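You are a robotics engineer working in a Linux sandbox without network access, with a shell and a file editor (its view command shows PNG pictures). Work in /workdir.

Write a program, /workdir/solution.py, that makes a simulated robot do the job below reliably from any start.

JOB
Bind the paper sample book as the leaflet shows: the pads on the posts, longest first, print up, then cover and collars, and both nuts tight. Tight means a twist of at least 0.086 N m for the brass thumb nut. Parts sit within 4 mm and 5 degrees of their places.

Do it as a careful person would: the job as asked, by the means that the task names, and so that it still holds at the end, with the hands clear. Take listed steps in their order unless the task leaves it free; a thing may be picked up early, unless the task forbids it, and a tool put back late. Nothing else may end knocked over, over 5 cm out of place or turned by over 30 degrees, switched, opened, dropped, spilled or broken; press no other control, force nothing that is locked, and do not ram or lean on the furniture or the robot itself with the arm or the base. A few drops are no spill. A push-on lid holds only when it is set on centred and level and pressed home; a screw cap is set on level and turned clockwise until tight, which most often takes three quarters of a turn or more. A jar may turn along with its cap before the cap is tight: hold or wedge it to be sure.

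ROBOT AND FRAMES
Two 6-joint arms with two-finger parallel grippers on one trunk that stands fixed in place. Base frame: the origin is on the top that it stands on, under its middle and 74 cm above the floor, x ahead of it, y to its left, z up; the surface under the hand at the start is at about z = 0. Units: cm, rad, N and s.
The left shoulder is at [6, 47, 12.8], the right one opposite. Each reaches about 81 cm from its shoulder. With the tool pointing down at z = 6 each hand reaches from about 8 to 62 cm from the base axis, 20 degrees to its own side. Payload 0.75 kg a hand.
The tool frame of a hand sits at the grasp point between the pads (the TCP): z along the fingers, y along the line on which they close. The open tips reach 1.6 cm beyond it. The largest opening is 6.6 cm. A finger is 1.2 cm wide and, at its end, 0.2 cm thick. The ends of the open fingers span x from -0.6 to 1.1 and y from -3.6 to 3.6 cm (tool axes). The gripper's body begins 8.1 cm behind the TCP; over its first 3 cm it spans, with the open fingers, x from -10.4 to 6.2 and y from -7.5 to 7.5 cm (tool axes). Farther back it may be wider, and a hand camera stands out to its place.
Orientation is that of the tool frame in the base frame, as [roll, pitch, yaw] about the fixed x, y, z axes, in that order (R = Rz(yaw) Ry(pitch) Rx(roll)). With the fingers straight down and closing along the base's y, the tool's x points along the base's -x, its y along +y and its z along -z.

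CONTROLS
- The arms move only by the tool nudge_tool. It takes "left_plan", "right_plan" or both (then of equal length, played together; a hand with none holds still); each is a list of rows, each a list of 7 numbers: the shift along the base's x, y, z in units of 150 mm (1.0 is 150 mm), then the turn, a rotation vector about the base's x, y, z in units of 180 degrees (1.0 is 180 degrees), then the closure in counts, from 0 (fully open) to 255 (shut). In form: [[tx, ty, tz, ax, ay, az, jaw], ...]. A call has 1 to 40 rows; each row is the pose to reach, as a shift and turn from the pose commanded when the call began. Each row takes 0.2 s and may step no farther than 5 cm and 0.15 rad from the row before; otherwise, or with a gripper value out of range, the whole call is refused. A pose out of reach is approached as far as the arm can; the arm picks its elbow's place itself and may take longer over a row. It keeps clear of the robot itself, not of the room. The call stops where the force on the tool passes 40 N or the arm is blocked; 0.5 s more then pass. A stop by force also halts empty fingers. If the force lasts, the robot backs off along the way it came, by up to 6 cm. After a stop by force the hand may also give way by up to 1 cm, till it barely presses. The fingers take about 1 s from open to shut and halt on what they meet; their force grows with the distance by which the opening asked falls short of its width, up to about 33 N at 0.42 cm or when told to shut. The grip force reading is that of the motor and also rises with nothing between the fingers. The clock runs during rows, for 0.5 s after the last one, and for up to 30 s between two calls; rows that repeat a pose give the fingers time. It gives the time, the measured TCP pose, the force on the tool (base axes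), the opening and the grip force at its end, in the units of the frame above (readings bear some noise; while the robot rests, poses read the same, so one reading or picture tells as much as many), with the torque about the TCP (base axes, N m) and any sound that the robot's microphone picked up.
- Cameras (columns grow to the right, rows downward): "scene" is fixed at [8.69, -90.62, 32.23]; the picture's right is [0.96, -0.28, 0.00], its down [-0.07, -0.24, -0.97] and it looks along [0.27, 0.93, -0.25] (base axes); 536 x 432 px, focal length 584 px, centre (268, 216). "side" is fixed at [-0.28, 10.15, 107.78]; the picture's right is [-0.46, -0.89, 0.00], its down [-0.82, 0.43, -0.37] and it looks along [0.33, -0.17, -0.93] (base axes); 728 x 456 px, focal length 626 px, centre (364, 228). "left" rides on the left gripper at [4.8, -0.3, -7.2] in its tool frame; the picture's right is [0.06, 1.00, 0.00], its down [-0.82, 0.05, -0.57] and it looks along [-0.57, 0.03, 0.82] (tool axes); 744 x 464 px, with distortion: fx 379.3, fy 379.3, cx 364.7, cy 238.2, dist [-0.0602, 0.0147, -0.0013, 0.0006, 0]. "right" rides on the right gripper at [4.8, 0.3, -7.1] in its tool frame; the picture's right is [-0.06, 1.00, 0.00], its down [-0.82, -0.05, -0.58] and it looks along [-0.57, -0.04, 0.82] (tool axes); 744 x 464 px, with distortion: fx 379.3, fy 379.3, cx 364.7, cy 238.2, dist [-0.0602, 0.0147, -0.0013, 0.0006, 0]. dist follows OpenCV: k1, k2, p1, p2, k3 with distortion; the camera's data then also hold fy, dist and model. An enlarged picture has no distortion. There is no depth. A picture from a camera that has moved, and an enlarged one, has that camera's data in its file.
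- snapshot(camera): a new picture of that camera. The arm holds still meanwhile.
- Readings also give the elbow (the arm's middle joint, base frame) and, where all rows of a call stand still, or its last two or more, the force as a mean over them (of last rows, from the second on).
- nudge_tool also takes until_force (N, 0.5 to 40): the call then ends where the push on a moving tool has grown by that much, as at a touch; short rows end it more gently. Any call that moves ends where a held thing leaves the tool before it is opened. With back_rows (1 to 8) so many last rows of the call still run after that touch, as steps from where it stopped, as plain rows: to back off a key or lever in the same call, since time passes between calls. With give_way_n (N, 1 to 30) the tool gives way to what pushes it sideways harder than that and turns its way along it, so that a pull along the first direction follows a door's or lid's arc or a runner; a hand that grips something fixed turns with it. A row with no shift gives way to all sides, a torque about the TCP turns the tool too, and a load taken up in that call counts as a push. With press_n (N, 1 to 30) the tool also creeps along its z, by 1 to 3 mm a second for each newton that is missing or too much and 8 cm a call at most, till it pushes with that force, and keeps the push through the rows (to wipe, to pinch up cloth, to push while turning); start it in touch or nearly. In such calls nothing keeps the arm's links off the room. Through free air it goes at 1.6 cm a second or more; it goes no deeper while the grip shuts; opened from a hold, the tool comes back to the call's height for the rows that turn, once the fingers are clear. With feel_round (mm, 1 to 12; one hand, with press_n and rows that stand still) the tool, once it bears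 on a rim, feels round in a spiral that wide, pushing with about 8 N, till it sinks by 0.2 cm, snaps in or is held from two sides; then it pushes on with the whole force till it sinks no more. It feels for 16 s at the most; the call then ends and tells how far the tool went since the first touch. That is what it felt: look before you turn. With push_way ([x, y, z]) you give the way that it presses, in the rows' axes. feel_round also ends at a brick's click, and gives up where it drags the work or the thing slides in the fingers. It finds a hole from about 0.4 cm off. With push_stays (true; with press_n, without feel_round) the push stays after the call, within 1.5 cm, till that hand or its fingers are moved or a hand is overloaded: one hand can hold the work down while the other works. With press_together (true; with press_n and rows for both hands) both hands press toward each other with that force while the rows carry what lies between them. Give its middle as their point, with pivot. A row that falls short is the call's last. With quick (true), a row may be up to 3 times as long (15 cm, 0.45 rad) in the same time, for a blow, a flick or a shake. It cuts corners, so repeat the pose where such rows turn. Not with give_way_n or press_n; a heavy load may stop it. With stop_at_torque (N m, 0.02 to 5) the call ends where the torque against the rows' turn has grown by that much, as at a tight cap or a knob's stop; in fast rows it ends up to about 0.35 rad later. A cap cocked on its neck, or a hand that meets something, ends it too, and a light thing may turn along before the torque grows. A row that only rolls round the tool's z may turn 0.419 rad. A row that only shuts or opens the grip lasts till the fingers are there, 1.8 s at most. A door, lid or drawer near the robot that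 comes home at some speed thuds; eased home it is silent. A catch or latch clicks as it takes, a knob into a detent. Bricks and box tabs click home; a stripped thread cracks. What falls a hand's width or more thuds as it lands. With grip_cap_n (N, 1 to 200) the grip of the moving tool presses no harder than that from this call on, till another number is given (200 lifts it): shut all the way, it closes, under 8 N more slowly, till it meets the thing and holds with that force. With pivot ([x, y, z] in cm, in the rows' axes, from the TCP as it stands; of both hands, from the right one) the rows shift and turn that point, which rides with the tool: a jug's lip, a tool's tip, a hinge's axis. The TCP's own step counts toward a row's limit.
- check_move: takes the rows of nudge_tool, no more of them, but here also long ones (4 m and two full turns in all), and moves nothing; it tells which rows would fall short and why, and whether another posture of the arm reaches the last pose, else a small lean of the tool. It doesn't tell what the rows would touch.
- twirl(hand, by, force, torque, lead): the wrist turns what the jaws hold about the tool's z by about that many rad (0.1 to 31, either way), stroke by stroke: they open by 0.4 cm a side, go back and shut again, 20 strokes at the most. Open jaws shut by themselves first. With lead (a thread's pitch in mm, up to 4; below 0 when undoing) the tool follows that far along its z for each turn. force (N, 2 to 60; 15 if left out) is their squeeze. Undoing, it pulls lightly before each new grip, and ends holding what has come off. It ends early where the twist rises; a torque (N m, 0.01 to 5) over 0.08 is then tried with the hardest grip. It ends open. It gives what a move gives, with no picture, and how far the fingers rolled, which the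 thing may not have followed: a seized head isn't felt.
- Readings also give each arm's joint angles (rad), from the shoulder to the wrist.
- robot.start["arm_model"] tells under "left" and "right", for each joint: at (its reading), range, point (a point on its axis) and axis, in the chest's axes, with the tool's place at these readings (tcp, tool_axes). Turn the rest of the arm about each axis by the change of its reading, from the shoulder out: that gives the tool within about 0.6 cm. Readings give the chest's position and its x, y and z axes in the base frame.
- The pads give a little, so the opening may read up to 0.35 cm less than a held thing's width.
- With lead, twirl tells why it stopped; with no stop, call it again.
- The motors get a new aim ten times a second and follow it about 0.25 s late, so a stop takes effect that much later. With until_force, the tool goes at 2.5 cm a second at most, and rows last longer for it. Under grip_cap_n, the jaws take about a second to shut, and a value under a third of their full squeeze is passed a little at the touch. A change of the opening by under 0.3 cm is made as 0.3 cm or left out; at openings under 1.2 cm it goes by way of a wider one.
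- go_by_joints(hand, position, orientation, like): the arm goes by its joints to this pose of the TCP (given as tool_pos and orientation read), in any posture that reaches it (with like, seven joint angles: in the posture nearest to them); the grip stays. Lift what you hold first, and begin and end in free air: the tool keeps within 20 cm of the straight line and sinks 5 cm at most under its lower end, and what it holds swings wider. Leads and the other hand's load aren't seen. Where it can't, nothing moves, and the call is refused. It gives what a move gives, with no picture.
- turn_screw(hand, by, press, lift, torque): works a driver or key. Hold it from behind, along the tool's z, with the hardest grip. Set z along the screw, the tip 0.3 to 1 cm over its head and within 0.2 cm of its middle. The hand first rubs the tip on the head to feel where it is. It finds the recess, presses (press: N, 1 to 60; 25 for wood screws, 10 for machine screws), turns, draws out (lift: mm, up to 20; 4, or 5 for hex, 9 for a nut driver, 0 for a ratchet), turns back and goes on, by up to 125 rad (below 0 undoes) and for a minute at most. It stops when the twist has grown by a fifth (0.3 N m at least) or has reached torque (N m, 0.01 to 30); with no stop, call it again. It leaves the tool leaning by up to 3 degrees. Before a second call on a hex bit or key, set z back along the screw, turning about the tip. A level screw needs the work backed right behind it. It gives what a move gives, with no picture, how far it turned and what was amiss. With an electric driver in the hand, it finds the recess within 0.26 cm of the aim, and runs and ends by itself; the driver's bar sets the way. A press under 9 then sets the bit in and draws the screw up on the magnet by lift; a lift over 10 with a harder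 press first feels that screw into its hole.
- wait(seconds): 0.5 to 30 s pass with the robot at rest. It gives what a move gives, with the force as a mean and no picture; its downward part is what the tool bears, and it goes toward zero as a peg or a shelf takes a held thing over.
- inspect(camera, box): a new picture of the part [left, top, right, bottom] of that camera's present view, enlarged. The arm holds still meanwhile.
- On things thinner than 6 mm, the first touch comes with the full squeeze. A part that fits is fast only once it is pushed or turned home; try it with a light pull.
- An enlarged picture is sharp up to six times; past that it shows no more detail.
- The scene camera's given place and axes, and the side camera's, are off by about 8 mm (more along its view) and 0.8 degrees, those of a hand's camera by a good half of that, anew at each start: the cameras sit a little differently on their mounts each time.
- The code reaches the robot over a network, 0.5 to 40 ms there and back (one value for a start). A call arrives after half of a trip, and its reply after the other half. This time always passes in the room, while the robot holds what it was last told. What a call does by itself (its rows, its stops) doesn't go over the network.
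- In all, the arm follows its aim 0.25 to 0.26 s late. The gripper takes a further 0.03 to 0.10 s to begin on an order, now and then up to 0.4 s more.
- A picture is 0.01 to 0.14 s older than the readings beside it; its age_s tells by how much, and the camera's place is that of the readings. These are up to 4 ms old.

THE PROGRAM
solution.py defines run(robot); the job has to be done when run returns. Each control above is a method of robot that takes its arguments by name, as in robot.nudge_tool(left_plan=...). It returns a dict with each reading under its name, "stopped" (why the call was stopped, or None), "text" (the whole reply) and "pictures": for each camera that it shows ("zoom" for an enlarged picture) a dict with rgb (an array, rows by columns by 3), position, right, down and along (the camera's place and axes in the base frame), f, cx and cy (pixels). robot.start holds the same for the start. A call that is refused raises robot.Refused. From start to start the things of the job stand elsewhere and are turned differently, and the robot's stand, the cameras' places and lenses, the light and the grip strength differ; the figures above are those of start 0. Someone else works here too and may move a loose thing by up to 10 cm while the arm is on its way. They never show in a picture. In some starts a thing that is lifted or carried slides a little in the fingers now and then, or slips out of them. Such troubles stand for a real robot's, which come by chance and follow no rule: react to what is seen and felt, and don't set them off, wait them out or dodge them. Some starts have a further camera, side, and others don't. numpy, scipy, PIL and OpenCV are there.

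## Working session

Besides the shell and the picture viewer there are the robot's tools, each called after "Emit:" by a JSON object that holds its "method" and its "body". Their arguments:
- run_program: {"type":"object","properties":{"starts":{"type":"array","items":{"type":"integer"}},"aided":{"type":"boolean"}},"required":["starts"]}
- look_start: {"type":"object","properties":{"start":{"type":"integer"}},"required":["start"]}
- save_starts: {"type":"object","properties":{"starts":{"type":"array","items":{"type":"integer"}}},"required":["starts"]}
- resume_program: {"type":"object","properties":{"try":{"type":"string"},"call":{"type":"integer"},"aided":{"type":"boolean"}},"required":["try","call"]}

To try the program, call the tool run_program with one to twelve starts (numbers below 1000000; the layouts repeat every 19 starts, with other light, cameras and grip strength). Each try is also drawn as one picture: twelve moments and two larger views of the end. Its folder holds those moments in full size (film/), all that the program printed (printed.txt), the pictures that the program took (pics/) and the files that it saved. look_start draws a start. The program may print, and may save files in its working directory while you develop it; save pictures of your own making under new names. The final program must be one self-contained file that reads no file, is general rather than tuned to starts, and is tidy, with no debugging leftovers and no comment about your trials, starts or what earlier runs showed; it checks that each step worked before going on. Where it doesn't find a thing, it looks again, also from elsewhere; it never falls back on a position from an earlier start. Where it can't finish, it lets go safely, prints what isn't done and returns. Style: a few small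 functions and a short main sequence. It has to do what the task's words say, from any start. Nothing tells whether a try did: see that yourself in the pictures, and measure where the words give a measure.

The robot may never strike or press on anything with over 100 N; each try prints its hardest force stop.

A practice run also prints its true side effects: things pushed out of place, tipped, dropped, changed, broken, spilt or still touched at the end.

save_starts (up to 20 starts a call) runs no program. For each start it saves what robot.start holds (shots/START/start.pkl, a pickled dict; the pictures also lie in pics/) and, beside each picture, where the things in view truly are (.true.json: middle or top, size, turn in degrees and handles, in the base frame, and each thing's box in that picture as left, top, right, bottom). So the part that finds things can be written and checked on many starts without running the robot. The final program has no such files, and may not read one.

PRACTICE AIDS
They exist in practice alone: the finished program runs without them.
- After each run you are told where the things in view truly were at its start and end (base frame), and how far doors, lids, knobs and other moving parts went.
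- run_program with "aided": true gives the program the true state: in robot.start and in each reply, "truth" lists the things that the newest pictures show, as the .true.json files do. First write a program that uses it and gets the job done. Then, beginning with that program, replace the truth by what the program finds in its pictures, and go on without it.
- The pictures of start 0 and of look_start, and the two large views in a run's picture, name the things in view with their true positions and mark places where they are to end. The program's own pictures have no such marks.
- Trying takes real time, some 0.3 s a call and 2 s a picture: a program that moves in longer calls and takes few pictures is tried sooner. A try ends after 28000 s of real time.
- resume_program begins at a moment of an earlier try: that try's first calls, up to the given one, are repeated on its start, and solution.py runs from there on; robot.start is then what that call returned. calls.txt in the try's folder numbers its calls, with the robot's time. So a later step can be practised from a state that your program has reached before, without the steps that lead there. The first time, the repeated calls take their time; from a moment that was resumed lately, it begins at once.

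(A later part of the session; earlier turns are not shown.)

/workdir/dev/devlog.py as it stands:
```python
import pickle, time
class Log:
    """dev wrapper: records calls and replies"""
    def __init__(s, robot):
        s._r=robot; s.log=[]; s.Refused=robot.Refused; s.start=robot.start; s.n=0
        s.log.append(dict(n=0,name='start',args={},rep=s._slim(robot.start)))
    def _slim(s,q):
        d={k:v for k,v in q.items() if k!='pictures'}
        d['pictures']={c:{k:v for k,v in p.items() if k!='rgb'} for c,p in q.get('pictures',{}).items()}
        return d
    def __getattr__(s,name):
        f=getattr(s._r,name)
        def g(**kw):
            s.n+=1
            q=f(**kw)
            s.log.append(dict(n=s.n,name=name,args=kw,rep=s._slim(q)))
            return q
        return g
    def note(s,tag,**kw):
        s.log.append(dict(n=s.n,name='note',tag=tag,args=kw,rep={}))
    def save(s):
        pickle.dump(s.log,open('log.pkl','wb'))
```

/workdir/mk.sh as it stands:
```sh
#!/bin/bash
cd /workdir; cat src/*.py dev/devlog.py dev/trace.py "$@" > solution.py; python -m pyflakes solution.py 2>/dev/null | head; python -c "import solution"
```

```bash
cd /workdir && cat src/f_parts.py src/g_plan.py
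```

```text
# ---------------------------------------------------------------- the parts

TILTS = np.radians([0, 12, 24, -12, -24])


def pinch(tilt, depth):
    """A grasp about the origin in which the lowest corner of the fingertips is so far below it."""
    across = max(1.2 * np.sin(tilt), 0)
    corner = max((0.95 - across) * np.sin(tilt), -0.4 * np.sin(tilt))
    return pose((0, 0, corner - depth)) @ pointing(tilt) @ pose((-across, 0, -TIP))


def search_widths(view, guess, widths):
    """Widths in cm as pixels at a thing's distance."""
    return np.int32(np.maximum(view.f / norm(guess[:3, 3] - view.camera[:3, 3]) * np.array(widths), 3))


def locate(part, view, guess, held=False):
    """The fit of a part at a guess, or else the best one near it."""
    fits = []
    for x, y in [(0, 0), (1, 0), (-1, 0), (0, 1), (0, -1), (1, 1), (1, -1), (-1, 1), (-1, -1)]:
        fit = part.fit(view, pose(np.array([x, y, 0]) * (0.35 if part.is_round else 1)) @ guess, held)
        if fit and fit.share > 0.75:
            return fit
        fits += [fit] if fit else []
    return max(fits, key=lambda fit: fit.share, default=None)


class Part:
    """A thing that goes onto the posts, at one of its seats on the board.

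    Each kind tells its width in the grip, the jaws' opening and the zoom for it, how far its foot
    lies under its frame, and its entry: how far down the posts it has to be to count as threaded.
    """

    def __init__(self, seats):
        self.seats, self.misses = seats, 0
        self.place = self.grasp = self.seat = None      # where it lies, how it was taken, where it was threaded


class Sheet(Part):
    """A pad or the cover. It is gripped by its long edges, just behind the holes."""

    width, jaw, zoom, entry, upright, is_round = 2 * HALF_WIDTH, OPEN, 1, 0.35, True, False

    def __init__(self, name, seats):
        super().__init__(seats)
        self.name = name
        self.length, self.foot, self.colour = SHEETS[name]
        self.top = (HOLE_END - self.length / 2, 0, 0)
        self.points = np.array([(x, y, -self.foot) for x in HOLE_END - np.linspace(0, self.length, 13)
                                for y in (-HALF_WIDTH, 0, HALF_WIDTH)])

    def alike(self, frames):
        """These poses, and all that come to the same."""
        return np.array(frames)

    def handle(self):
        """The frame to grip it by: a higher one where the fingers might also catch a pad under it."""
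        return self.place @ pose((0, 0, 0.28 * (self.place[2, 3] > REST_TOP + 0.85 or self.place[2, 2] < 0.995)))

    def ways(self):
        """The tool's pose on the part as it is taken and as it is left, and whether that suits the posts."""
        stands = [level(-2, 0, 0), level(-2, 0, 0, np.pi), level(HOLE_END + 1.5 - self.length, 0, 0)]
        grasps = [(stand @ pinch(tilt, self.foot + 0.05), stand is stands[0]) for stand in stands for tilt in TILTS]
        return [(grasp, grasp, suits) for grasp, suits in grasps]

    def stand_off(self, eye):
        """How far off its way onto the posts it lets an eye, given in its frame, see their tips."""
        return np.array([-HOLE_END - 3 * (HOLE_END - eye[0]) / eye[2], 0, 0.6])

    def find(self, bench, sure=False):
        """Where it was last seen. With sure, only a clear sighting counts."""
        return bench.places.pop(self.name, None) if sure else search_sheet(bench.views, self.name)

    def fit(self, view, guess, held=False):
        colour = view.colour(apply(guess, [(x, y, 0) for x in np.linspace(-2, 0.5, 6) for y in np.linspace(-1, 1, 6)]))
        fit = Fit(view, sheet_parts(self.name, like(colour, (0.1, 0.1, 0.2))), guess, [1, 1, 1, 0.04, 0.08, 0.1],
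                  search_widths(view, guess, [0.8, 0.4, 0.2, 0.1, 0.05, 0]), not held)
        pinned = fit.hits[NEAR_END].sum() + fit.hits[HOLES].sum() > 12
        middle = view.tone(view.sample(view.pixels(apply(fit.pose, self.points[4:-3:3] * (1, 1, 0)))[None]))
        known = held or like(self.colour, (0.09, 0.1, 0.5))(middle).max() > 0.1
        return fit if known and pinned and fit.share > (0.6 if held else 0.66) else None

    def examine(self, view):
        """Its fit anywhere in a picture."""
        return find_sheet(view, self.name, heading(self.place))


class Round(Part):
    """A collar or a nut. Its frame is level and lies at its middle."""

    width, jaw, zoom, upright, is_round = 1.5, 150, 3, True, True

    def __init__(self, seats):
        super().__init__(seats)
        self.top = (0, 0, self.foot)
        self.points = arc((0, 0, -self.foot), 0.75, 0, 2 * np.pi, 8)[:, 0]

    def alike(self, frames):
        return np.array([frame @ level(0, 0, 0, yaw) for frame in frames for yaw in TURNS])

    def handle(self):
        return self.place

    def stand_off(self, eye):
        return np.array([1, 0, 1.6])

    @classmethod
    def peaks(cls, views):
        """Score, x and y of the spots of this part's metal that stand by themselves, the best first."""
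        x, y = CELL * np.mgrid[-8:9, -8:9]
        radius, angle = np.hypot(x, y), np.arctan2(y, x)
        masks = [radius < 0.7] + [(abs(radius - cls.halo) < 0.25) & (np.cos(angle - way) > 0.9) for way in TURNS[::3]]
        metal = mosaic(views, 1.5 * cls.foot, cls.metal)
        middle, *around = (cv2.filter2D(metal, -1, mask / mask.sum()) for mask in masks)
        score = middle - np.sort(around, 0)[-2]
        tops = (score == cv2.dilate(score, np.ones((7, 7)))) & (score > 0.3)
        tops &= (GRID[..., 0] > 0) & (abs(GRID[..., 1]) < 66)
        return sorted(np.c_[score[tops], GRID[tops]].tolist(), reverse=True)

    def find(self, bench, sure=False):
        leads = bench.leads[type(self)]
        if leads and leads[0][0] > 0.58 * sure:
            bench.tried.append(leads.pop(0)[1:])
            return level(*bench.tried[-1], self.foot)

    def fit_outline(self, view, parts, guess, held, yaw=0, fingers=True):
        lean = 0.03 if held else 1e-3
        return Fit(view, parts, guess, [0.5, 0.5, 0.5, lean, lean, yaw + 1e-3],
                   search_widths(view, guess, [0.4, 0.25, 0.15, 0.08, 0.04, 0]), fingers)

    def examine(self, view, fit_at=None):
        for _, x, y in self.peaks([view])[:3]:
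            fit = (fit_at or self.fit)(view, level(x, y, self.foot, heading(self.place)))
            if fit:
                return fit


class Collar(Round):
    name, foot, entry, halo, metal = "collar", 0.3, 0.35, 1.25, staticmethod(steel)

    def ways(self):
        return [(pinch(tilt, self.foot), pinch(tilt, self.foot), True) for tilt in TILTS]

    def fit(self, view, guess, held=False):
        ring = np.vstack([arc(self.top, 0.75, 0, 2 * np.pi, 48), arc(self.top, 0.28, 2 * np.pi, 0, 24)])
        inside = like(view.colour(apply(guess, arc(self.top, 0.5, 0, 2 * np.pi, 24)[:, 0])), (0.05, 0.06, 0.2))
        fit = self.fit_outline(view, lambda eye: [(ring, inside)], guess, held, 0, not held)
        return fit if fit.share > 0.6 - 0.15 * held and fit.hits[:48].sum() > 20 else None

    classify = fit


class Nut(Round):
    """Lying on its side, its open end points along its frame's x."""

    name, foot, entry, halo, metal = "nut", 0.6, 0.13, 1.55, staticmethod(brass)
    HULL = turned([(0.685, 0.6), (0.765, 0.52), (0.765, -0.35), (0.715, -0.4), (0.575, -0.6)])
    tipped = 0      # quarter turns from upright

    @property
    def upright(self):
        return self.tipped == 0

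    def ways(self):
        if self.upright:
            return [(pinch(tilt, self.foot), pinch(tilt, self.foot), tilt == 0) for tilt in TILTS]
        forward, back = (pointing(tilt) @ pose((-0.35, 0, 0.3 - TIP)) for tilt in np.radians([40, -30]))
        return [(forward, back, False), (level(0, 0, 0, np.pi) @ back, forward, False)]

    def fit(self, view, guess, held=False):
        points = self.HULL @ turn((0, self.tipped * np.pi / 2, 0))
        around = view.colour(apply(guess, silhouette(apply(inv(guess), view.camera[:3, 3]), 1.4 * points)[:, 0]))
        inside, yaw = warmer(max(around[0] - around[1], -0.02)), 0.3 * (self.tipped == 1)
        fit = self.fit_outline(view, lambda eye: [(silhouette(eye, points), inside)], guess, held, yaw)
        return fit if fit.share > 0.55 else None

    def alike(self, frames):
        return np.array(frames) if self.tipped == 1 else super().alike(frames)

    def classify(self, view, guess):
        """Tell from above how the nut lies: by its outline, and by whether its top is smooth or shows the bore."""
        trials = []
        for self.tipped, yaw in [(0, 0), (2, 0)] + [(1, yaw) for yaw in TURNS[::2]]:
            fit = self.fit(view, guess @ level(0, 0, 0, yaw))
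            trials += [(fit.share, self.tipped, fit)] if fit and fit.share > 0.8 else []
        _, self.tipped, fit = max(trials, key=lambda trial: trial[0], default=(0, 0, None))
        if fit and self.tipped != 1:
            face = np.dstack([*np.mgrid[-16:17, -16:17] / 40, np.full((33, 33), self.foot)])
            bright = view.tone(view.sample(view.pixels(apply(fit.pose, face))))[..., 2]
            detail = cv2.GaussianBlur(bright, (0, 0), 1) - cv2.GaussianBlur(bright, (0, 0), 3)
            self.tipped = 2 * (detail.std() > 0.013)
        return fit


# ---------------------------------------------------------------- planning

class Bench:
    """The arms, and what they have seen of the table."""

    def __init__(self, arms):
        self.arms = arms
        self.places, views = survey(arms)
        self.board, self.height = self.places["board"], 0
        self.bare = [-POST_Y, POST_Y]                           # the posts without a nut
        self.shifts = [0, 1.5, -1.5, 0.8]                       # where to sight them from, the best first
        self.leads, self.tried = {Collar: [], Nut: []}, []      # spots that look like small parts
        self.busy = None                                        # the arm that was last at the posts
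        self.rounds, self.mishaps, self.chance = 0, 0, np.random.default_rng(0)
        for arm in arms:
            arm.board = self.board
        self.take(views)

    def take(self, views):
        """Map the table anew from these pictures."""
        self.views = views
        self.table = Table(views, self.board, [arm.points[0] for arm in self.arms])
        self.table.pile_up(self.height)
        for kind, old in self.leads.items():
            new = [[score - 0.25 * sum(dist(place, other) < 1.5 for other in self.tried), *place]
                   for score, *place in kind.peaks(views) if self.table.near[cells(np.array(place))] <= BOARD_TOP]
            kept = [lead for lead in old if all(dist(lead[1:], other[1:]) > 1.5 for other in new)]
            old[:] = sorted(new + kept, reverse=True)

    def look_again(self):
        """Look over the table anew, each time from other places."""
        self.rounds += 1
        self.take(look_round(self.arms, SHIFTS[self.rounds % len(SHIFTS)]))

    def varied(self, costs):
        """Costs with the more chance in them, the more often the present part has given trouble."""
        return np.clip(self.mishaps - 1, 0, 4) * self.chance.random(np.shape(costs)) + costs

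    def easiest(self, tools, cost):
        """The arm, and the one of these poses of its tool, that cost least."""
        costs = self.varied([cost(arm) for arm in self.arms]).reshape(len(self.arms), -1)
        check(np.isfinite(costs.min()), "no hand can get at it")
        arm, tool = np.unravel_index(costs.argmin(), costs.shape)
        return self.arms[arm], tools.reshape(-1, 4, 4)[tool]


def effort(table, arm, tools, opening, room):
    """The cost of poses of the tool down at the table."""
    return arm.strain(raised(tools, 1.6)) + 2 * norm(tools[..., :2, 2], axis=-1) + table.risk(tools, opening, room)


def free_spots(table, part):
    """Poses of a part on the bare table, by place and yaw, and how cramped they are."""
    room = table.room()
    places = [level(x, y, part.foot) for x in range(8, 48) for y in range(-36, 37)
              if room[cells(np.array([x, y]))] > 2 and (x + y) % 2 == 0 and (abs(y) < 12 or x % 4 == y % 4 == 0)]
    spots = np.array(places)[:, None] @ np.array([level(0, 0, 0, yaw) for yaw in TURNS])
    least = room[cells(spread(spots, part.points))].min(-1)
    return spots, np.where(least > 0.8, 2 * ramp(least, 3 + part.is_round, 0.8), np.inf)


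def way_out(table, part):
    """The shift along the table that takes a part farthest from other things without running into them."""
    shifts = np.array([turn((0, 0, way)) @ (length, 0, 0) for way in TURNS for length in (4, 7)])
    paths = apply(part.place, part.points) + np.multiply.outer(np.linspace(0.2, 1, 5), shifts)[:, :, None]
    room, tall = table.room(part)[cells(paths)], table.tall[cells(paths)]
    bumps = (room == 0) & (tall == 0) | (tall > paths[..., 2] + 0.6)
    slope = shifts @ part.place[:3, 2] / norm(shifts, axis=1)
    cost = 4 * bumps.mean((0, 2)) + ramp(room[-1], 3, 0).mean(1) + 6 * slope ** 2 + 0.02 * norm(shifts, axis=1)
    return shifts[cost.argmin()]


def plan(bench, part):
    """Choose an arm, a grasp and where the part goes: to a seat, or else to a spot on its way there.

    Returns the arm, the part's frame, the grasps for taking and leaving it, the target and whether
    that is a seat, or None if no hand gets round the part.
    """
    table, ways = bench.table, [(arm, *way) for arm in bench.arms for way in part.ways()]
    sources, targets = part.alike([part.handle()]), bench.board @ part.alike(part.seats)
    room, opening = table.room(part), part.width + 1.2
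    taking = bench.varied([effort(table, arm, sources @ first, opening, room) + (0 if suits or part.is_round else 4)
                           for arm, first, _, suits in ways])
    over = raised(targets, POST_HEIGHT + BOARD_TOP + part.foot + 0.4 - targets[0, 2, 3])
    leaving = np.array([arm.strain(over @ last) + heading(targets) ** 2 + (0 if suits else np.inf)
                        for arm, _, last, suits in ways])
    direct = (taking.min(1) + leaving.min(1)).min() < taking.min() + 5
    if not direct:
        (targets, cramped), room = free_spots(table, part), table.room()
        useful = np.isfinite(leaving.min(1)) | (taking.min(1) < taking.min() + 2)
        there = np.array([effort(table, arm, targets @ last, opening, room) if use else cramped + np.inf
                          for (arm, _, last, _), use in zip(ways, useful)])
        if part.upright:
            onward = (there + leaving.min(1)[:, None, None]).min(0)
            onward = onward.min(1, keepdims=True) if part.is_round else onward
        else:
            onward = np.roll(there, len(TURNS) // 2, 2)
        leaving, targets = (there + onward + cramped).reshape(len(ways), -1), targets.reshape(-1, 4, 4)
    total = taking.min(1) + leaving.min(1)
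    best = total.argmin()
    if np.isfinite(total[best]):
        arm, first, last, _ = ways[best]
        return arm, sources[taking[best].argmin()], first, last, targets[leaving[best].argmin()], direct
```

```bash
cd /workdir && cat src/h_handle.py src/i_main.py
```

```text
# ---------------------------------------------------------------- handling

HEADROOM = 0.6                  # under a part while it is lined up over the posts
STROKE, TIGHT = 2.7, 0.105      # half a stroke of the wrist; the twist read at a tight nut, in N m


def travel(bench, arm, goal, load=np.zeros((0, 3))):
    """Go to a pose, high enough for the hand and the points of its load to pass over everything."""
    for other in bench.arms:
        if other is not arm:
            park(other)
    points, end = np.vstack([hand_points(arm.opening), load]), arm.posture(goal)
    needs = {bow: bench.table.clear_height(np.array([arm.true(q)[0] for q in arm.course(end, 16, bow)]), points)
             for bow in (0, 8, -8)}
    bow = min(needs, key=lambda bow: max(needs[bow], 14))
    height = min(needs[bow], 20)
    if arm.tool[2, 3] < height - 0.5:
        arm.move(raised(arm.tool, height - arm.tool[2, 3]))
    arm.move(raised(goal, max(height - goal[2, 3], 0)), bow=bow)
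    if goal[2, 3] < height:
        arm.move(goal)


def carry(bench, arm, part, place):
    travel(bench, arm, place @ inv(arm.held), apply(arm.held, part.points))


def measure_hold(arm, part, view=None):
    """See how the part sits in the fingers now, if a picture tells."""
    check(arm.opening > part.width - 0.35, "it has slipped out of the fingers")
    view = view or arm.look(apply(arm.tool, arm.held[:3, 3]), part.zoom)
    fit = locate(part, view, view.tool @ arm.held, True)
    if fit:
        arm.held = inv(view.tool) @ fit.pose
    return fit


def tools_on(point, depth=0):
    """Poses of the tool with its tips at a point, by yaw and tilt."""
    return np.array([[level(*point, yaw) @ pinch(tilt, depth) for tilt in TILTS] for yaw in TURNS])


def size_up(bench, part):
    """Look at a small part from as straight above as a hand can get."""
    tools = tools_on(part.place[:3, 3]) @ pose((0, 0, -9))
    cost = bench.table.risk(tools, 3, bench.table.room()) + 3 * abs(TILTS + 0.2)
    arm, tool = bench.easiest(tools, lambda arm: cost + arm.strain(tools))
    travel(bench, arm, tool)
    fit = part.examine(arm.look(part.place[:3, 3], part.zoom), part.classify)
    check(fit, "it is not where it was seen")
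    part.place = fit.pose


def drag(bench, part):
    """Slide a part that no hand gets round out into the open, with the fingertips pressed on its top."""
    table, up, shift = bench.table, part.place[:3, 2], way_out(bench.table, part)
    tools, room = part.place @ tools_on(part.top), table.room(part)
    ends = (tools, pose(shift) @ tools)
    arm, tool = bench.easiest(tools, lambda arm: sum(effort(table, arm, end, 0, room) for end in ends))
    travel(bench, arm, raised(tool, 4, up))
    arm.grip(SHUT)
    arm.lower(raised(tool, -0.3, up), up)
    arm.wipe(shift)
    arm.move(raised(arm.tool, 4), 1.5)
    arm.grip(part.jaw)
    part.place, part.misses = None, 0


def pick(bench, arm, part, source, grasp):
    """Take a part, unless it turns out to lie otherwise than planned for."""
    part.place = source
    travel(bench, arm, source @ grasp @ pose((0, 0, -9)))
    arm.grip(part.jaw)
    view = arm.look(source[:3, 3], part.zoom)
    fit = locate(part, view, source) or part.examine(view)
    if fit and norm(gap(source, fit.pose) * [1, 1, 1, 5, 5, 5]) > 2.5:
        part.place = fit.pose
        return False
    if fit:
        arm.move(raised(fit.pose @ grasp, 2, fit.pose[:3, 2]))
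        view = arm.look(fit.pose[:3, 3], part.zoom)
        fit = locate(part, view, fit.pose) if view.covers(fit.pose, 20) else fit
    check(fit, "it is not where it was seen")
    part.place = fit.pose
    arm.lower(part.handle() @ grasp, part.place[:3, 2])
    arm.grip(SHUT)
    if not 0 < part.width - arm.opening < 0.35:
        part.misses += 1
        raise Mishap("the fingers missed it")
    arm.held = inv(arm.tool) @ part.place
    arm.held[1, 3] = 0
    part.place, part.grasp = None, inv(arm.held)
    arm.move(raised(arm.tool, 4), 1.5)
    measure_hold(arm, part)
    return True


def let_go(arm, part):
    arm.held = None
    arm.grip(part.jaw)
    arm.move(raised(arm.tool, 3), 1.5)


def put_down(bench, arm, part, spot, grasp):
    travel(bench, arm, raised(spot @ grasp, 2), apply(arm.held, part.points))
    check(arm.opening > part.width - 0.35, "it has slipped out of the fingers")
    arm.held, part.place = None, spot
    arm.lower(raised(spot @ grasp, 0.1))
    let_go(arm, part)


def find_posts(view, board, sides):
    """The fit of the board, if the tips of these posts are all in sight. One alone tells nothing of its height."""
    doubt = [0.3, 0.3, 0.3, 1e-4, 1e-4, 0.01] if len(sides) > 1 else [0.3, 0.3, 0.02, 1e-4, 1e-4, 1e-4]
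    fit = Fit(view, lambda eye: [(post_outline(eye, y, 0.8), brass) for y in sides], board, doubt, (20, 12, 6, 4, 3))
    return fit if all(fit.hits[fit.points[:, 1] * y > 0].mean() > 0.65 for y in sides) else None


def sight_posts(bench, arm, part, above):
    """Hold the part beside its way onto the posts, and see both in one picture."""
    for _ in range(5):
        aside = part.stand_off(arm.camera(inv(arm.held))[:3, 3]) + (0, bench.shifts[0], 0)
        carry(bench, arm, part, arm.board @ above @ pose(aside))
        view = arm.look(apply(arm.board @ above, 0.6 * aside), 2)
        posts = find_posts(view, arm.board, bench.bare) or part.is_round and find_posts(view, arm.board, [above[1, 3]])
        if measure_hold(arm, part, view) and posts:
            return posts.pose
        bench.shifts.append(bench.shifts.pop(0))
    raise Mishap("it cannot be lined up with the posts")


def thread(bench, arm, part, seat):
    """Feed the held part onto the tips of the posts."""
    above = raised(seat, POST_HEIGHT + part.foot + HEADROOM - seat[2, 3])
    for _ in range(4):
        arm.board = sight_posts(bench, arm, part, above)
        check(norm(gap(inv(part.grasp), arm.held)[3:]) < 0.35, "it has turned in the fingers")
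        start = arm.board @ above
        tips, part.seat = start[2, 3] - HEADROOM, seat
        arm.hover(start @ inv(arm.held), 1.5)
        arm.sink(arm.held, start[2, 3])
        arm.settle(arm.held, start)
        arm.sink(arm.held, tips - 2 * part.entry - 0.15)
        measure_hold(arm, part)
        if (arm.tool @ arm.held)[2, 3] < tips - part.entry:
            return
        arm.grip(SHUT)
        arm.hover(arm.tool, 2)
        bench.shifts.append(bench.shifts.pop(0))
    raise Mishap("it does not go onto the posts")


def leave_on_posts(arm, part):
    """Slide a part down the posts, or start a nut on its thread, and let go."""
    goal, arm.held = raised(arm.board @ part.seat @ inv(arm.held), 0.15), None
    if isinstance(part, Nut):
        arm.roll(-STROKE, stop_at_torque=0.1)
    else:
        arm.press(goal)
    let_go(arm, part)


def straddle(arm, place):
    """Bring the open fingers round a nut on its post, unless they are there."""
    grasp = pinch(0, 0.3)
    for _ in range(3):
        goal = level(*place[:3, 3], heading(arm.tool @ inv(grasp)))
        if norm(gap(arm.tool @ inv(grasp), goal)[:3]) < 0.33:
            break
        arm.hover(goal @ grasp, 1.3)
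        arm.settle(inv(grasp), goal)
        arm.sink(inv(grasp), goal[2, 3])
        arm.grip(arm.jaw)


def tighten(arm, nut, place):
    """Turn a nut that stands on its post clockwise, stroke by stroke, till it has resisted three grips."""
    arm.move(raised(level(*place[:3, 3]) @ pinch(0, 0.3), 2))
    resisted = 0
    for _ in range(18):
        arm.roll(STROKE)
        straddle(arm, place)
        arm.grip(SHUT, relax=False)
        check(abs(arm.opening - nut.width) < 0.3, "the fingers missed it")
        resisted += arm.roll(-STROKE, stop_at_torque=0.09) and arm.twist() > TIGHT
        if resisted == 3:
            return let_go(arm, nut)
        arm.grip(nut.jaw, relax=False)
        fit = locate(nut, arm.look(place[:3, 3], nut.zoom), place)
        place = raised(place, fit.pose[2, 3] - place[2, 3] if fit else -0.05)
    raise Mishap("it does not get tight")


# ---------------------------------------------------------------- the job

def fetch(bench, part):
    """Bring a part from wherever it lies onto the posts, or else a stage nearer to them."""
    if part.place is None:
        part.place = part.find(bench, sure=True)
    if part.place is None:
        bench.look_again()
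        part.place = part.find(bench)
    check(part.place is not None, "it is nowhere to be seen")
    if part.is_round:
        size_up(bench, part)
    way = plan(bench, part)
    if way is None or part.misses > 1 or abs(part.place[2, 1]) > 0.45:
        return drag(bench, part)
    arm, source, first, last, target, direct = way
    if not pick(bench, arm, part, source, first):
        return
    if direct:
        bench.busy = arm
        thread(bench, arm, part, inv(bench.board) @ target)
        leave_on_posts(arm, part)
    else:
        put_down(bench, arm, part, target, last @ inv(first) @ part.grasp)


def see_seated(bench, part, goal, play):
    """The pose of a part on the posts, if one of two looks shows it at its goal, give or take some play in height."""
    for grasp, _, _ in part.ways()[1::-1]:
        travel(bench, bench.busy, raised(goal, 11.5 - goal[2, 3]) @ grasp @ pose((0, 0, -1)))
        fit = locate(part, bench.busy.look(goal[:3, 3], part.zoom), goal)
        if fit and norm(gap(goal, fit.pose)[:3] / (0.5, 0.5, play)) < 1:
            return raised(goal, fit.pose[2, 3] - goal[2, 3])
    part.seat = None
    raise Mishap("it is not at its place")


def secure(bench, part):
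    """See that a part that was left on the posts is at its seat, and tighten it if it is a nut."""
    seat, is_nut = part.seat, isinstance(part, Nut)
    place = see_seated(bench, part, raised(bench.busy.board @ seat, 0.35 * is_nut), 0.8 if is_nut else 0.45)
    if is_nut:
        tighten(bench.busy, part, place)
        bench.bare = [y for y in bench.bare if y * seat[1, 3] < 0]
    part.seats.pop(np.argmin([norm((other - seat)[:3, 3]) for other in part.seats]))
    bench.height, bench.mishaps = seat[2, 3] + 0.1, 0
    bench.table.pile_up(bench.height)


def free_hands(bench, part):
    """After a mishap, put down what a hand holds, or else open it."""
    for arm in bench.arms:
        if arm.held is not None and arm.opening > part.width - 0.35:
            (spots, cramped), part.seat = free_spots(bench.table, part), None
            cost = cramped + effort(bench.table, arm, spots @ part.grasp, part.width + 1.2, bench.table.room())
            put_down(bench, arm, part, spots.reshape(-1, 4, 4)[cost.argmin()], part.grasp)
        elif arm.jaw == SHUT:
            let_go(arm, part)


def install(bench, part):
    """Take a part as far towards its seat as can be done in one go. Tells whether it is there."""
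    try:
        free_hands(bench, part)
        if part.seat is None:
            fetch(bench, part)
    except Exception:
        part.place = None
        bench.mishaps += 1
        raise
    if part.seat is not None:
        secure(bench, part)
        return True


def withdraw(arms, bench, parts):
    """Put down whatever is still held, and take both hands clear."""
    if bench and parts:
        free_hands(bench, parts[0])
    for arm in arms:
        park(arm)
    return True


def attempt(name, tries, step, *arguments):
    """Repeat a step till it reports success, and tell of its mishaps and of refused calls."""
    for _ in range(tries):
        try:
            result = step(*arguments)
            if result:
                return result
        except Exception as mishap:
            print(f"{name}: {mishap}")


def leaflet():
    """The parts in their order."""
    parts = [Sheet(name, [pose((0, 0, top))]) for name, top in zip(SHEETS, STACK)]
    for kind, height in ((Collar, 0.3), (Nut, 1.2)):
        seats = [pose((0, y, STACK[-1] + height)) for y in (-POST_Y, POST_Y)]
        parts += [kind(seats), kind(seats)]
    return parts


def run(robot):
    arms, parts = [Arm(robot, side) for side in ("left", "right")], leaflet()
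    bench = attempt("survey", 2, Bench, arms)
    while bench and parts and attempt(parts[0].name, 18, install, bench, parts[0]):
        parts.pop(0)
    attempt("hands", 3, withdraw, arms, bench, parts)
    print("Not done: " + ", ".join(part.name for part in parts) if parts else "The book is bound.")
```

```bash
cd /workdir && ./mk.sh && cat dev/trace.py | head -120
```

```text
import functools, os
T0=[None]
def fmt(g): return '%s %s'%((g[:3]*10).round(1),np.degrees(g[3:]).round(1))
TRACE=[]
def say(*a):
    TRACE.append('[%d] '%(T0[0].n if T0[0] else 0)+' '.join(str(x) for x in a))
FITS=[]
def dump(name,v,fits):
    FITS.append(dict(n=T0[0].n,name=name,side=v.arm.side,errors=v.arm.errors.copy(),lens=v.arm.lens,table=v.arm.wood,guess=[f.guess for f in fits],pose=[f.pose for f in fits]))
    im=v.rgb[...,::-1].copy()
    for f in fits:
        for p,h,s in zip(v.pixels(apply(f.pose,f.points)),f.hits,f.shown):
            if s: cv2.circle(im,tuple(np.int32(np.clip(p,-999,9999)*16)),18,(0,255,0) if h else (0,0,255),-1,cv2.LINE_AA,4)
    cv2.imwrite('d%04d_%s.jpg'%(T0[0].n,name.replace(' ','')),im)
LAST=[None]
_fit=Fit.__init__
def fit_init(s,view,parts,guess,*a,**k):
    _fit(s,view,parts,guess,*a,**k);s.guess=guess;LAST[0]=s
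Fit.__init__=fit_init
def wrap(owner,name,after):
    f=owner[name] if isinstance(owner,dict) else getattr(owner,name)
    @functools.wraps(f)
    def g(*a,**k):
        try: r=f(*a,**k)
        except Mishap as e:
            after(e,*a,**k);raise
        after(r,*a,**k);return r
    if isinstance(owner,dict): owner[name]=g
    else: setattr(owner,name,g)
def fitnote(tag,ok,part_name):
    f=LAST[0];say(' ',tag,'ok' if ok else 'BAD','%.2f'%f.share,fmt(gap(f.guess,f.pose)),'at',f.pose[:3,3].round(2));dump(part_name+'_'+tag,f.view,[f])
def located(r,part,view,guess,held=False):
    if r: LAST[0]=r
    LAST[0].guess=guess;fitnote('held' if held else 'fit',r is not None,part.name)
wrap(globals(),'locate',located)
def ex(r,part,view,*a):
    if r: LAST[0]=r;fitnote('examine%d'%getattr(part,'tipped',0),True,part.name)
    else: say('  examine none');dump(part.name+'_none',view,[])
wrap(Round,'examine',ex)
G=globals()
wrap(G,'find_posts',lambda r,*a:fitnote('posts',r is not None,'post'))
def planned(r,bench,part):
    if r is None or isinstance(r,Mishap): return say('PLAN FAIL',part.name,part.place[:3,3].round(1))
    arm,src,f,l,tg,direct=r
    say('PLAN',part.name,arm.side,'from',src[:3,3].round(1),np.degrees(heading(src)).round(),'tilt',np.degrees(np.arccos(-f[2,2])).round(),'to',tg[:3,3].round(1),np.degrees(heading(tg)).round(),direct)
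wrap(G,'plan',planned)
wrap(Arm,'settle',lambda r,a,fr,goal:say('  settle',fmt(gap(goal,a.tool@fr))))
wrap(Arm,'wipe',lambda r,a,s:say('  wipe',s.round(1),r,a.tool[:3,3].round(2),a.reply[a.side+'_wrist_force']))
wrap(G,'search_sheet',lambda r,V,n:say('SEARCH',n,r is not None and (r[:3,3].round(1),np.degrees(heading(r)).round(),np.degrees(np.arccos(r[2,2])).round())))
wrap(Arm,'press',lambda r,a,goal,*x:say('  press',fmt(gap(goal,a.tool)),a.reply[a.side+'_wrist_force']))
wrap(Arm,'sink',lambda r,a,fr,h:say('  sink %.2f'%((a.tool@fr)[2,3]-h),a.tool[:3,3].round(2),a.reply[a.side+'_wrist_force']))
wrap(Arm,'hover',lambda r,a,g,h:say('  hover',fmt(gap(g,a.tool))))
wrap(G,'drag',lambda r,b,p:say('DRAG',r))
wrap(Arm,'grip',lambda r,a,j,**k:say('  grip',j,a.opening,a.tool[:3,3].round(2)) if j==SHUT else None)
wrap(Arm,'twist',lambda r,a:say('  twist',r if isinstance(r,Mishap) else round(r,3),'q5 %.2f'%a.q[5]))
wrap(Arm,'roll',lambda r,a,x,**k:say('  roll',a.q[5].round(2),a.tool[:3,3].round(2),a.reply[a.side+'_wrist_force'],a.reply[a.side+'_moment'],'STOP'*(r is True)))
_survey=survey
def survey(arms):
    T0[0].note('pic',what='survey');r=_survey(arms)
    T0[0].note('cal',cal=[(a.errors.copy(),a.lens) for a in arms],places=dict(r[0]));T0[0].note('pic',what='work');return r
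_fetch=fetch
def fetch(bench,part):
    if part.place is None and (SEEN[-1:] and KEPT[0]!=len(SEEN) or part.is_round and getattr(part,'new',True)) and KEPT[1]<14:
        KEPT[0]=len(SEEN);KEPT[1]+=1;keep(T0[0],bench=bench,seats=list(part.seats),name=part.name)
    part.new=False
    return _fetch(bench,part)
KEPT=[0,0]
MOVES=[]
_move=Arm.move
def move(a,goal,*x,**k):
    q0,c0=a.q,a.command;_move(a,goal,*x,**k)
    MOVES.append((T0[0].n,*gap(a.true(a.posture(goal))[0],a.tool),goal[2,3],*(a.q-q0),*(a.command-a.q),*abs(a.chain(a.q)[1][2,1:3]),a.q[2],a.side=='left',*(c0-q0)))
Arm.move=move
_print=print
SEEN=[]
def print(*a):
    say('PRINT',*a);t=' '.join(a)[:75];SEEN.append(t)
    if SEEN.count(t)<=2: _print('[%d]'%T0[0].n,t)
    if SEEN[-6:]==[t]*6: raise KeyboardInterrupt('stuck')
def keep(robot,**state):
    state['arms']=[{k:v for k,v in a.__dict__.items() if k not in('robot','reply')} for a in state['bench'].arms]
    b=state.pop('bench');state['bench']=dict(board=b.board,places=b.places,rounds=b.rounds,tried=b.tried,leads={k.name:v for k,v in b.leads.items()},shifts=b.shifts,bare=b.bare,height=b.height,table=b.table.__dict__)
    state['views']=[]
    state['bench']['table']={k:np.float32(v) if k in('tall','near') else v for k,v in state['bench']['table'].items()}
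    pickle.dump(state,open('state_%04d.pkl'%robot.n,'wb'));say('STATE',robot.n)
def restore(robot,path):
    st=pickle.load(open(path,'rb'));b=Bench.__new__(Bench);b.__dict__.update(st['bench']);b.table=Table.__new__(Table);b.table.__dict__.update(st['bench']['table'])
    b.mishaps=0;b.chance=np.random.default_rng(0);b.arms=[];b.leads={K:b.leads[K.name] for K in (Collar,Nut)}
    for d in st['arms']:
        a=Arm.__new__(Arm);a.__dict__.update(d);a.robot=robot;a.take(robot.start);a.anchor();b.arms.append(a)
    b.views=[]
    for i,d in st['views']:
        v=View.__new__(View);v.__dict__.update(d);v.arm=b.arms[i];v.tones=tones(cv2.GaussianBlur(v.rgb,(3,3),0));b.views.append(v)
    return b,st
_run=globals().get('run')
def run(robot):
    robot=T0[0]=Log(robot)
    try: (globals().get('main') or _run)(robot)
    except KeyboardInterrupt: _print('stuck')
    finally:
        robot.save();np.save('moves.npy',MOVES);pickle.dump(FITS,open('fits.pkl','wb'));open('trace.txt','w').write('\n'.join(TRACE)+'\n')
```

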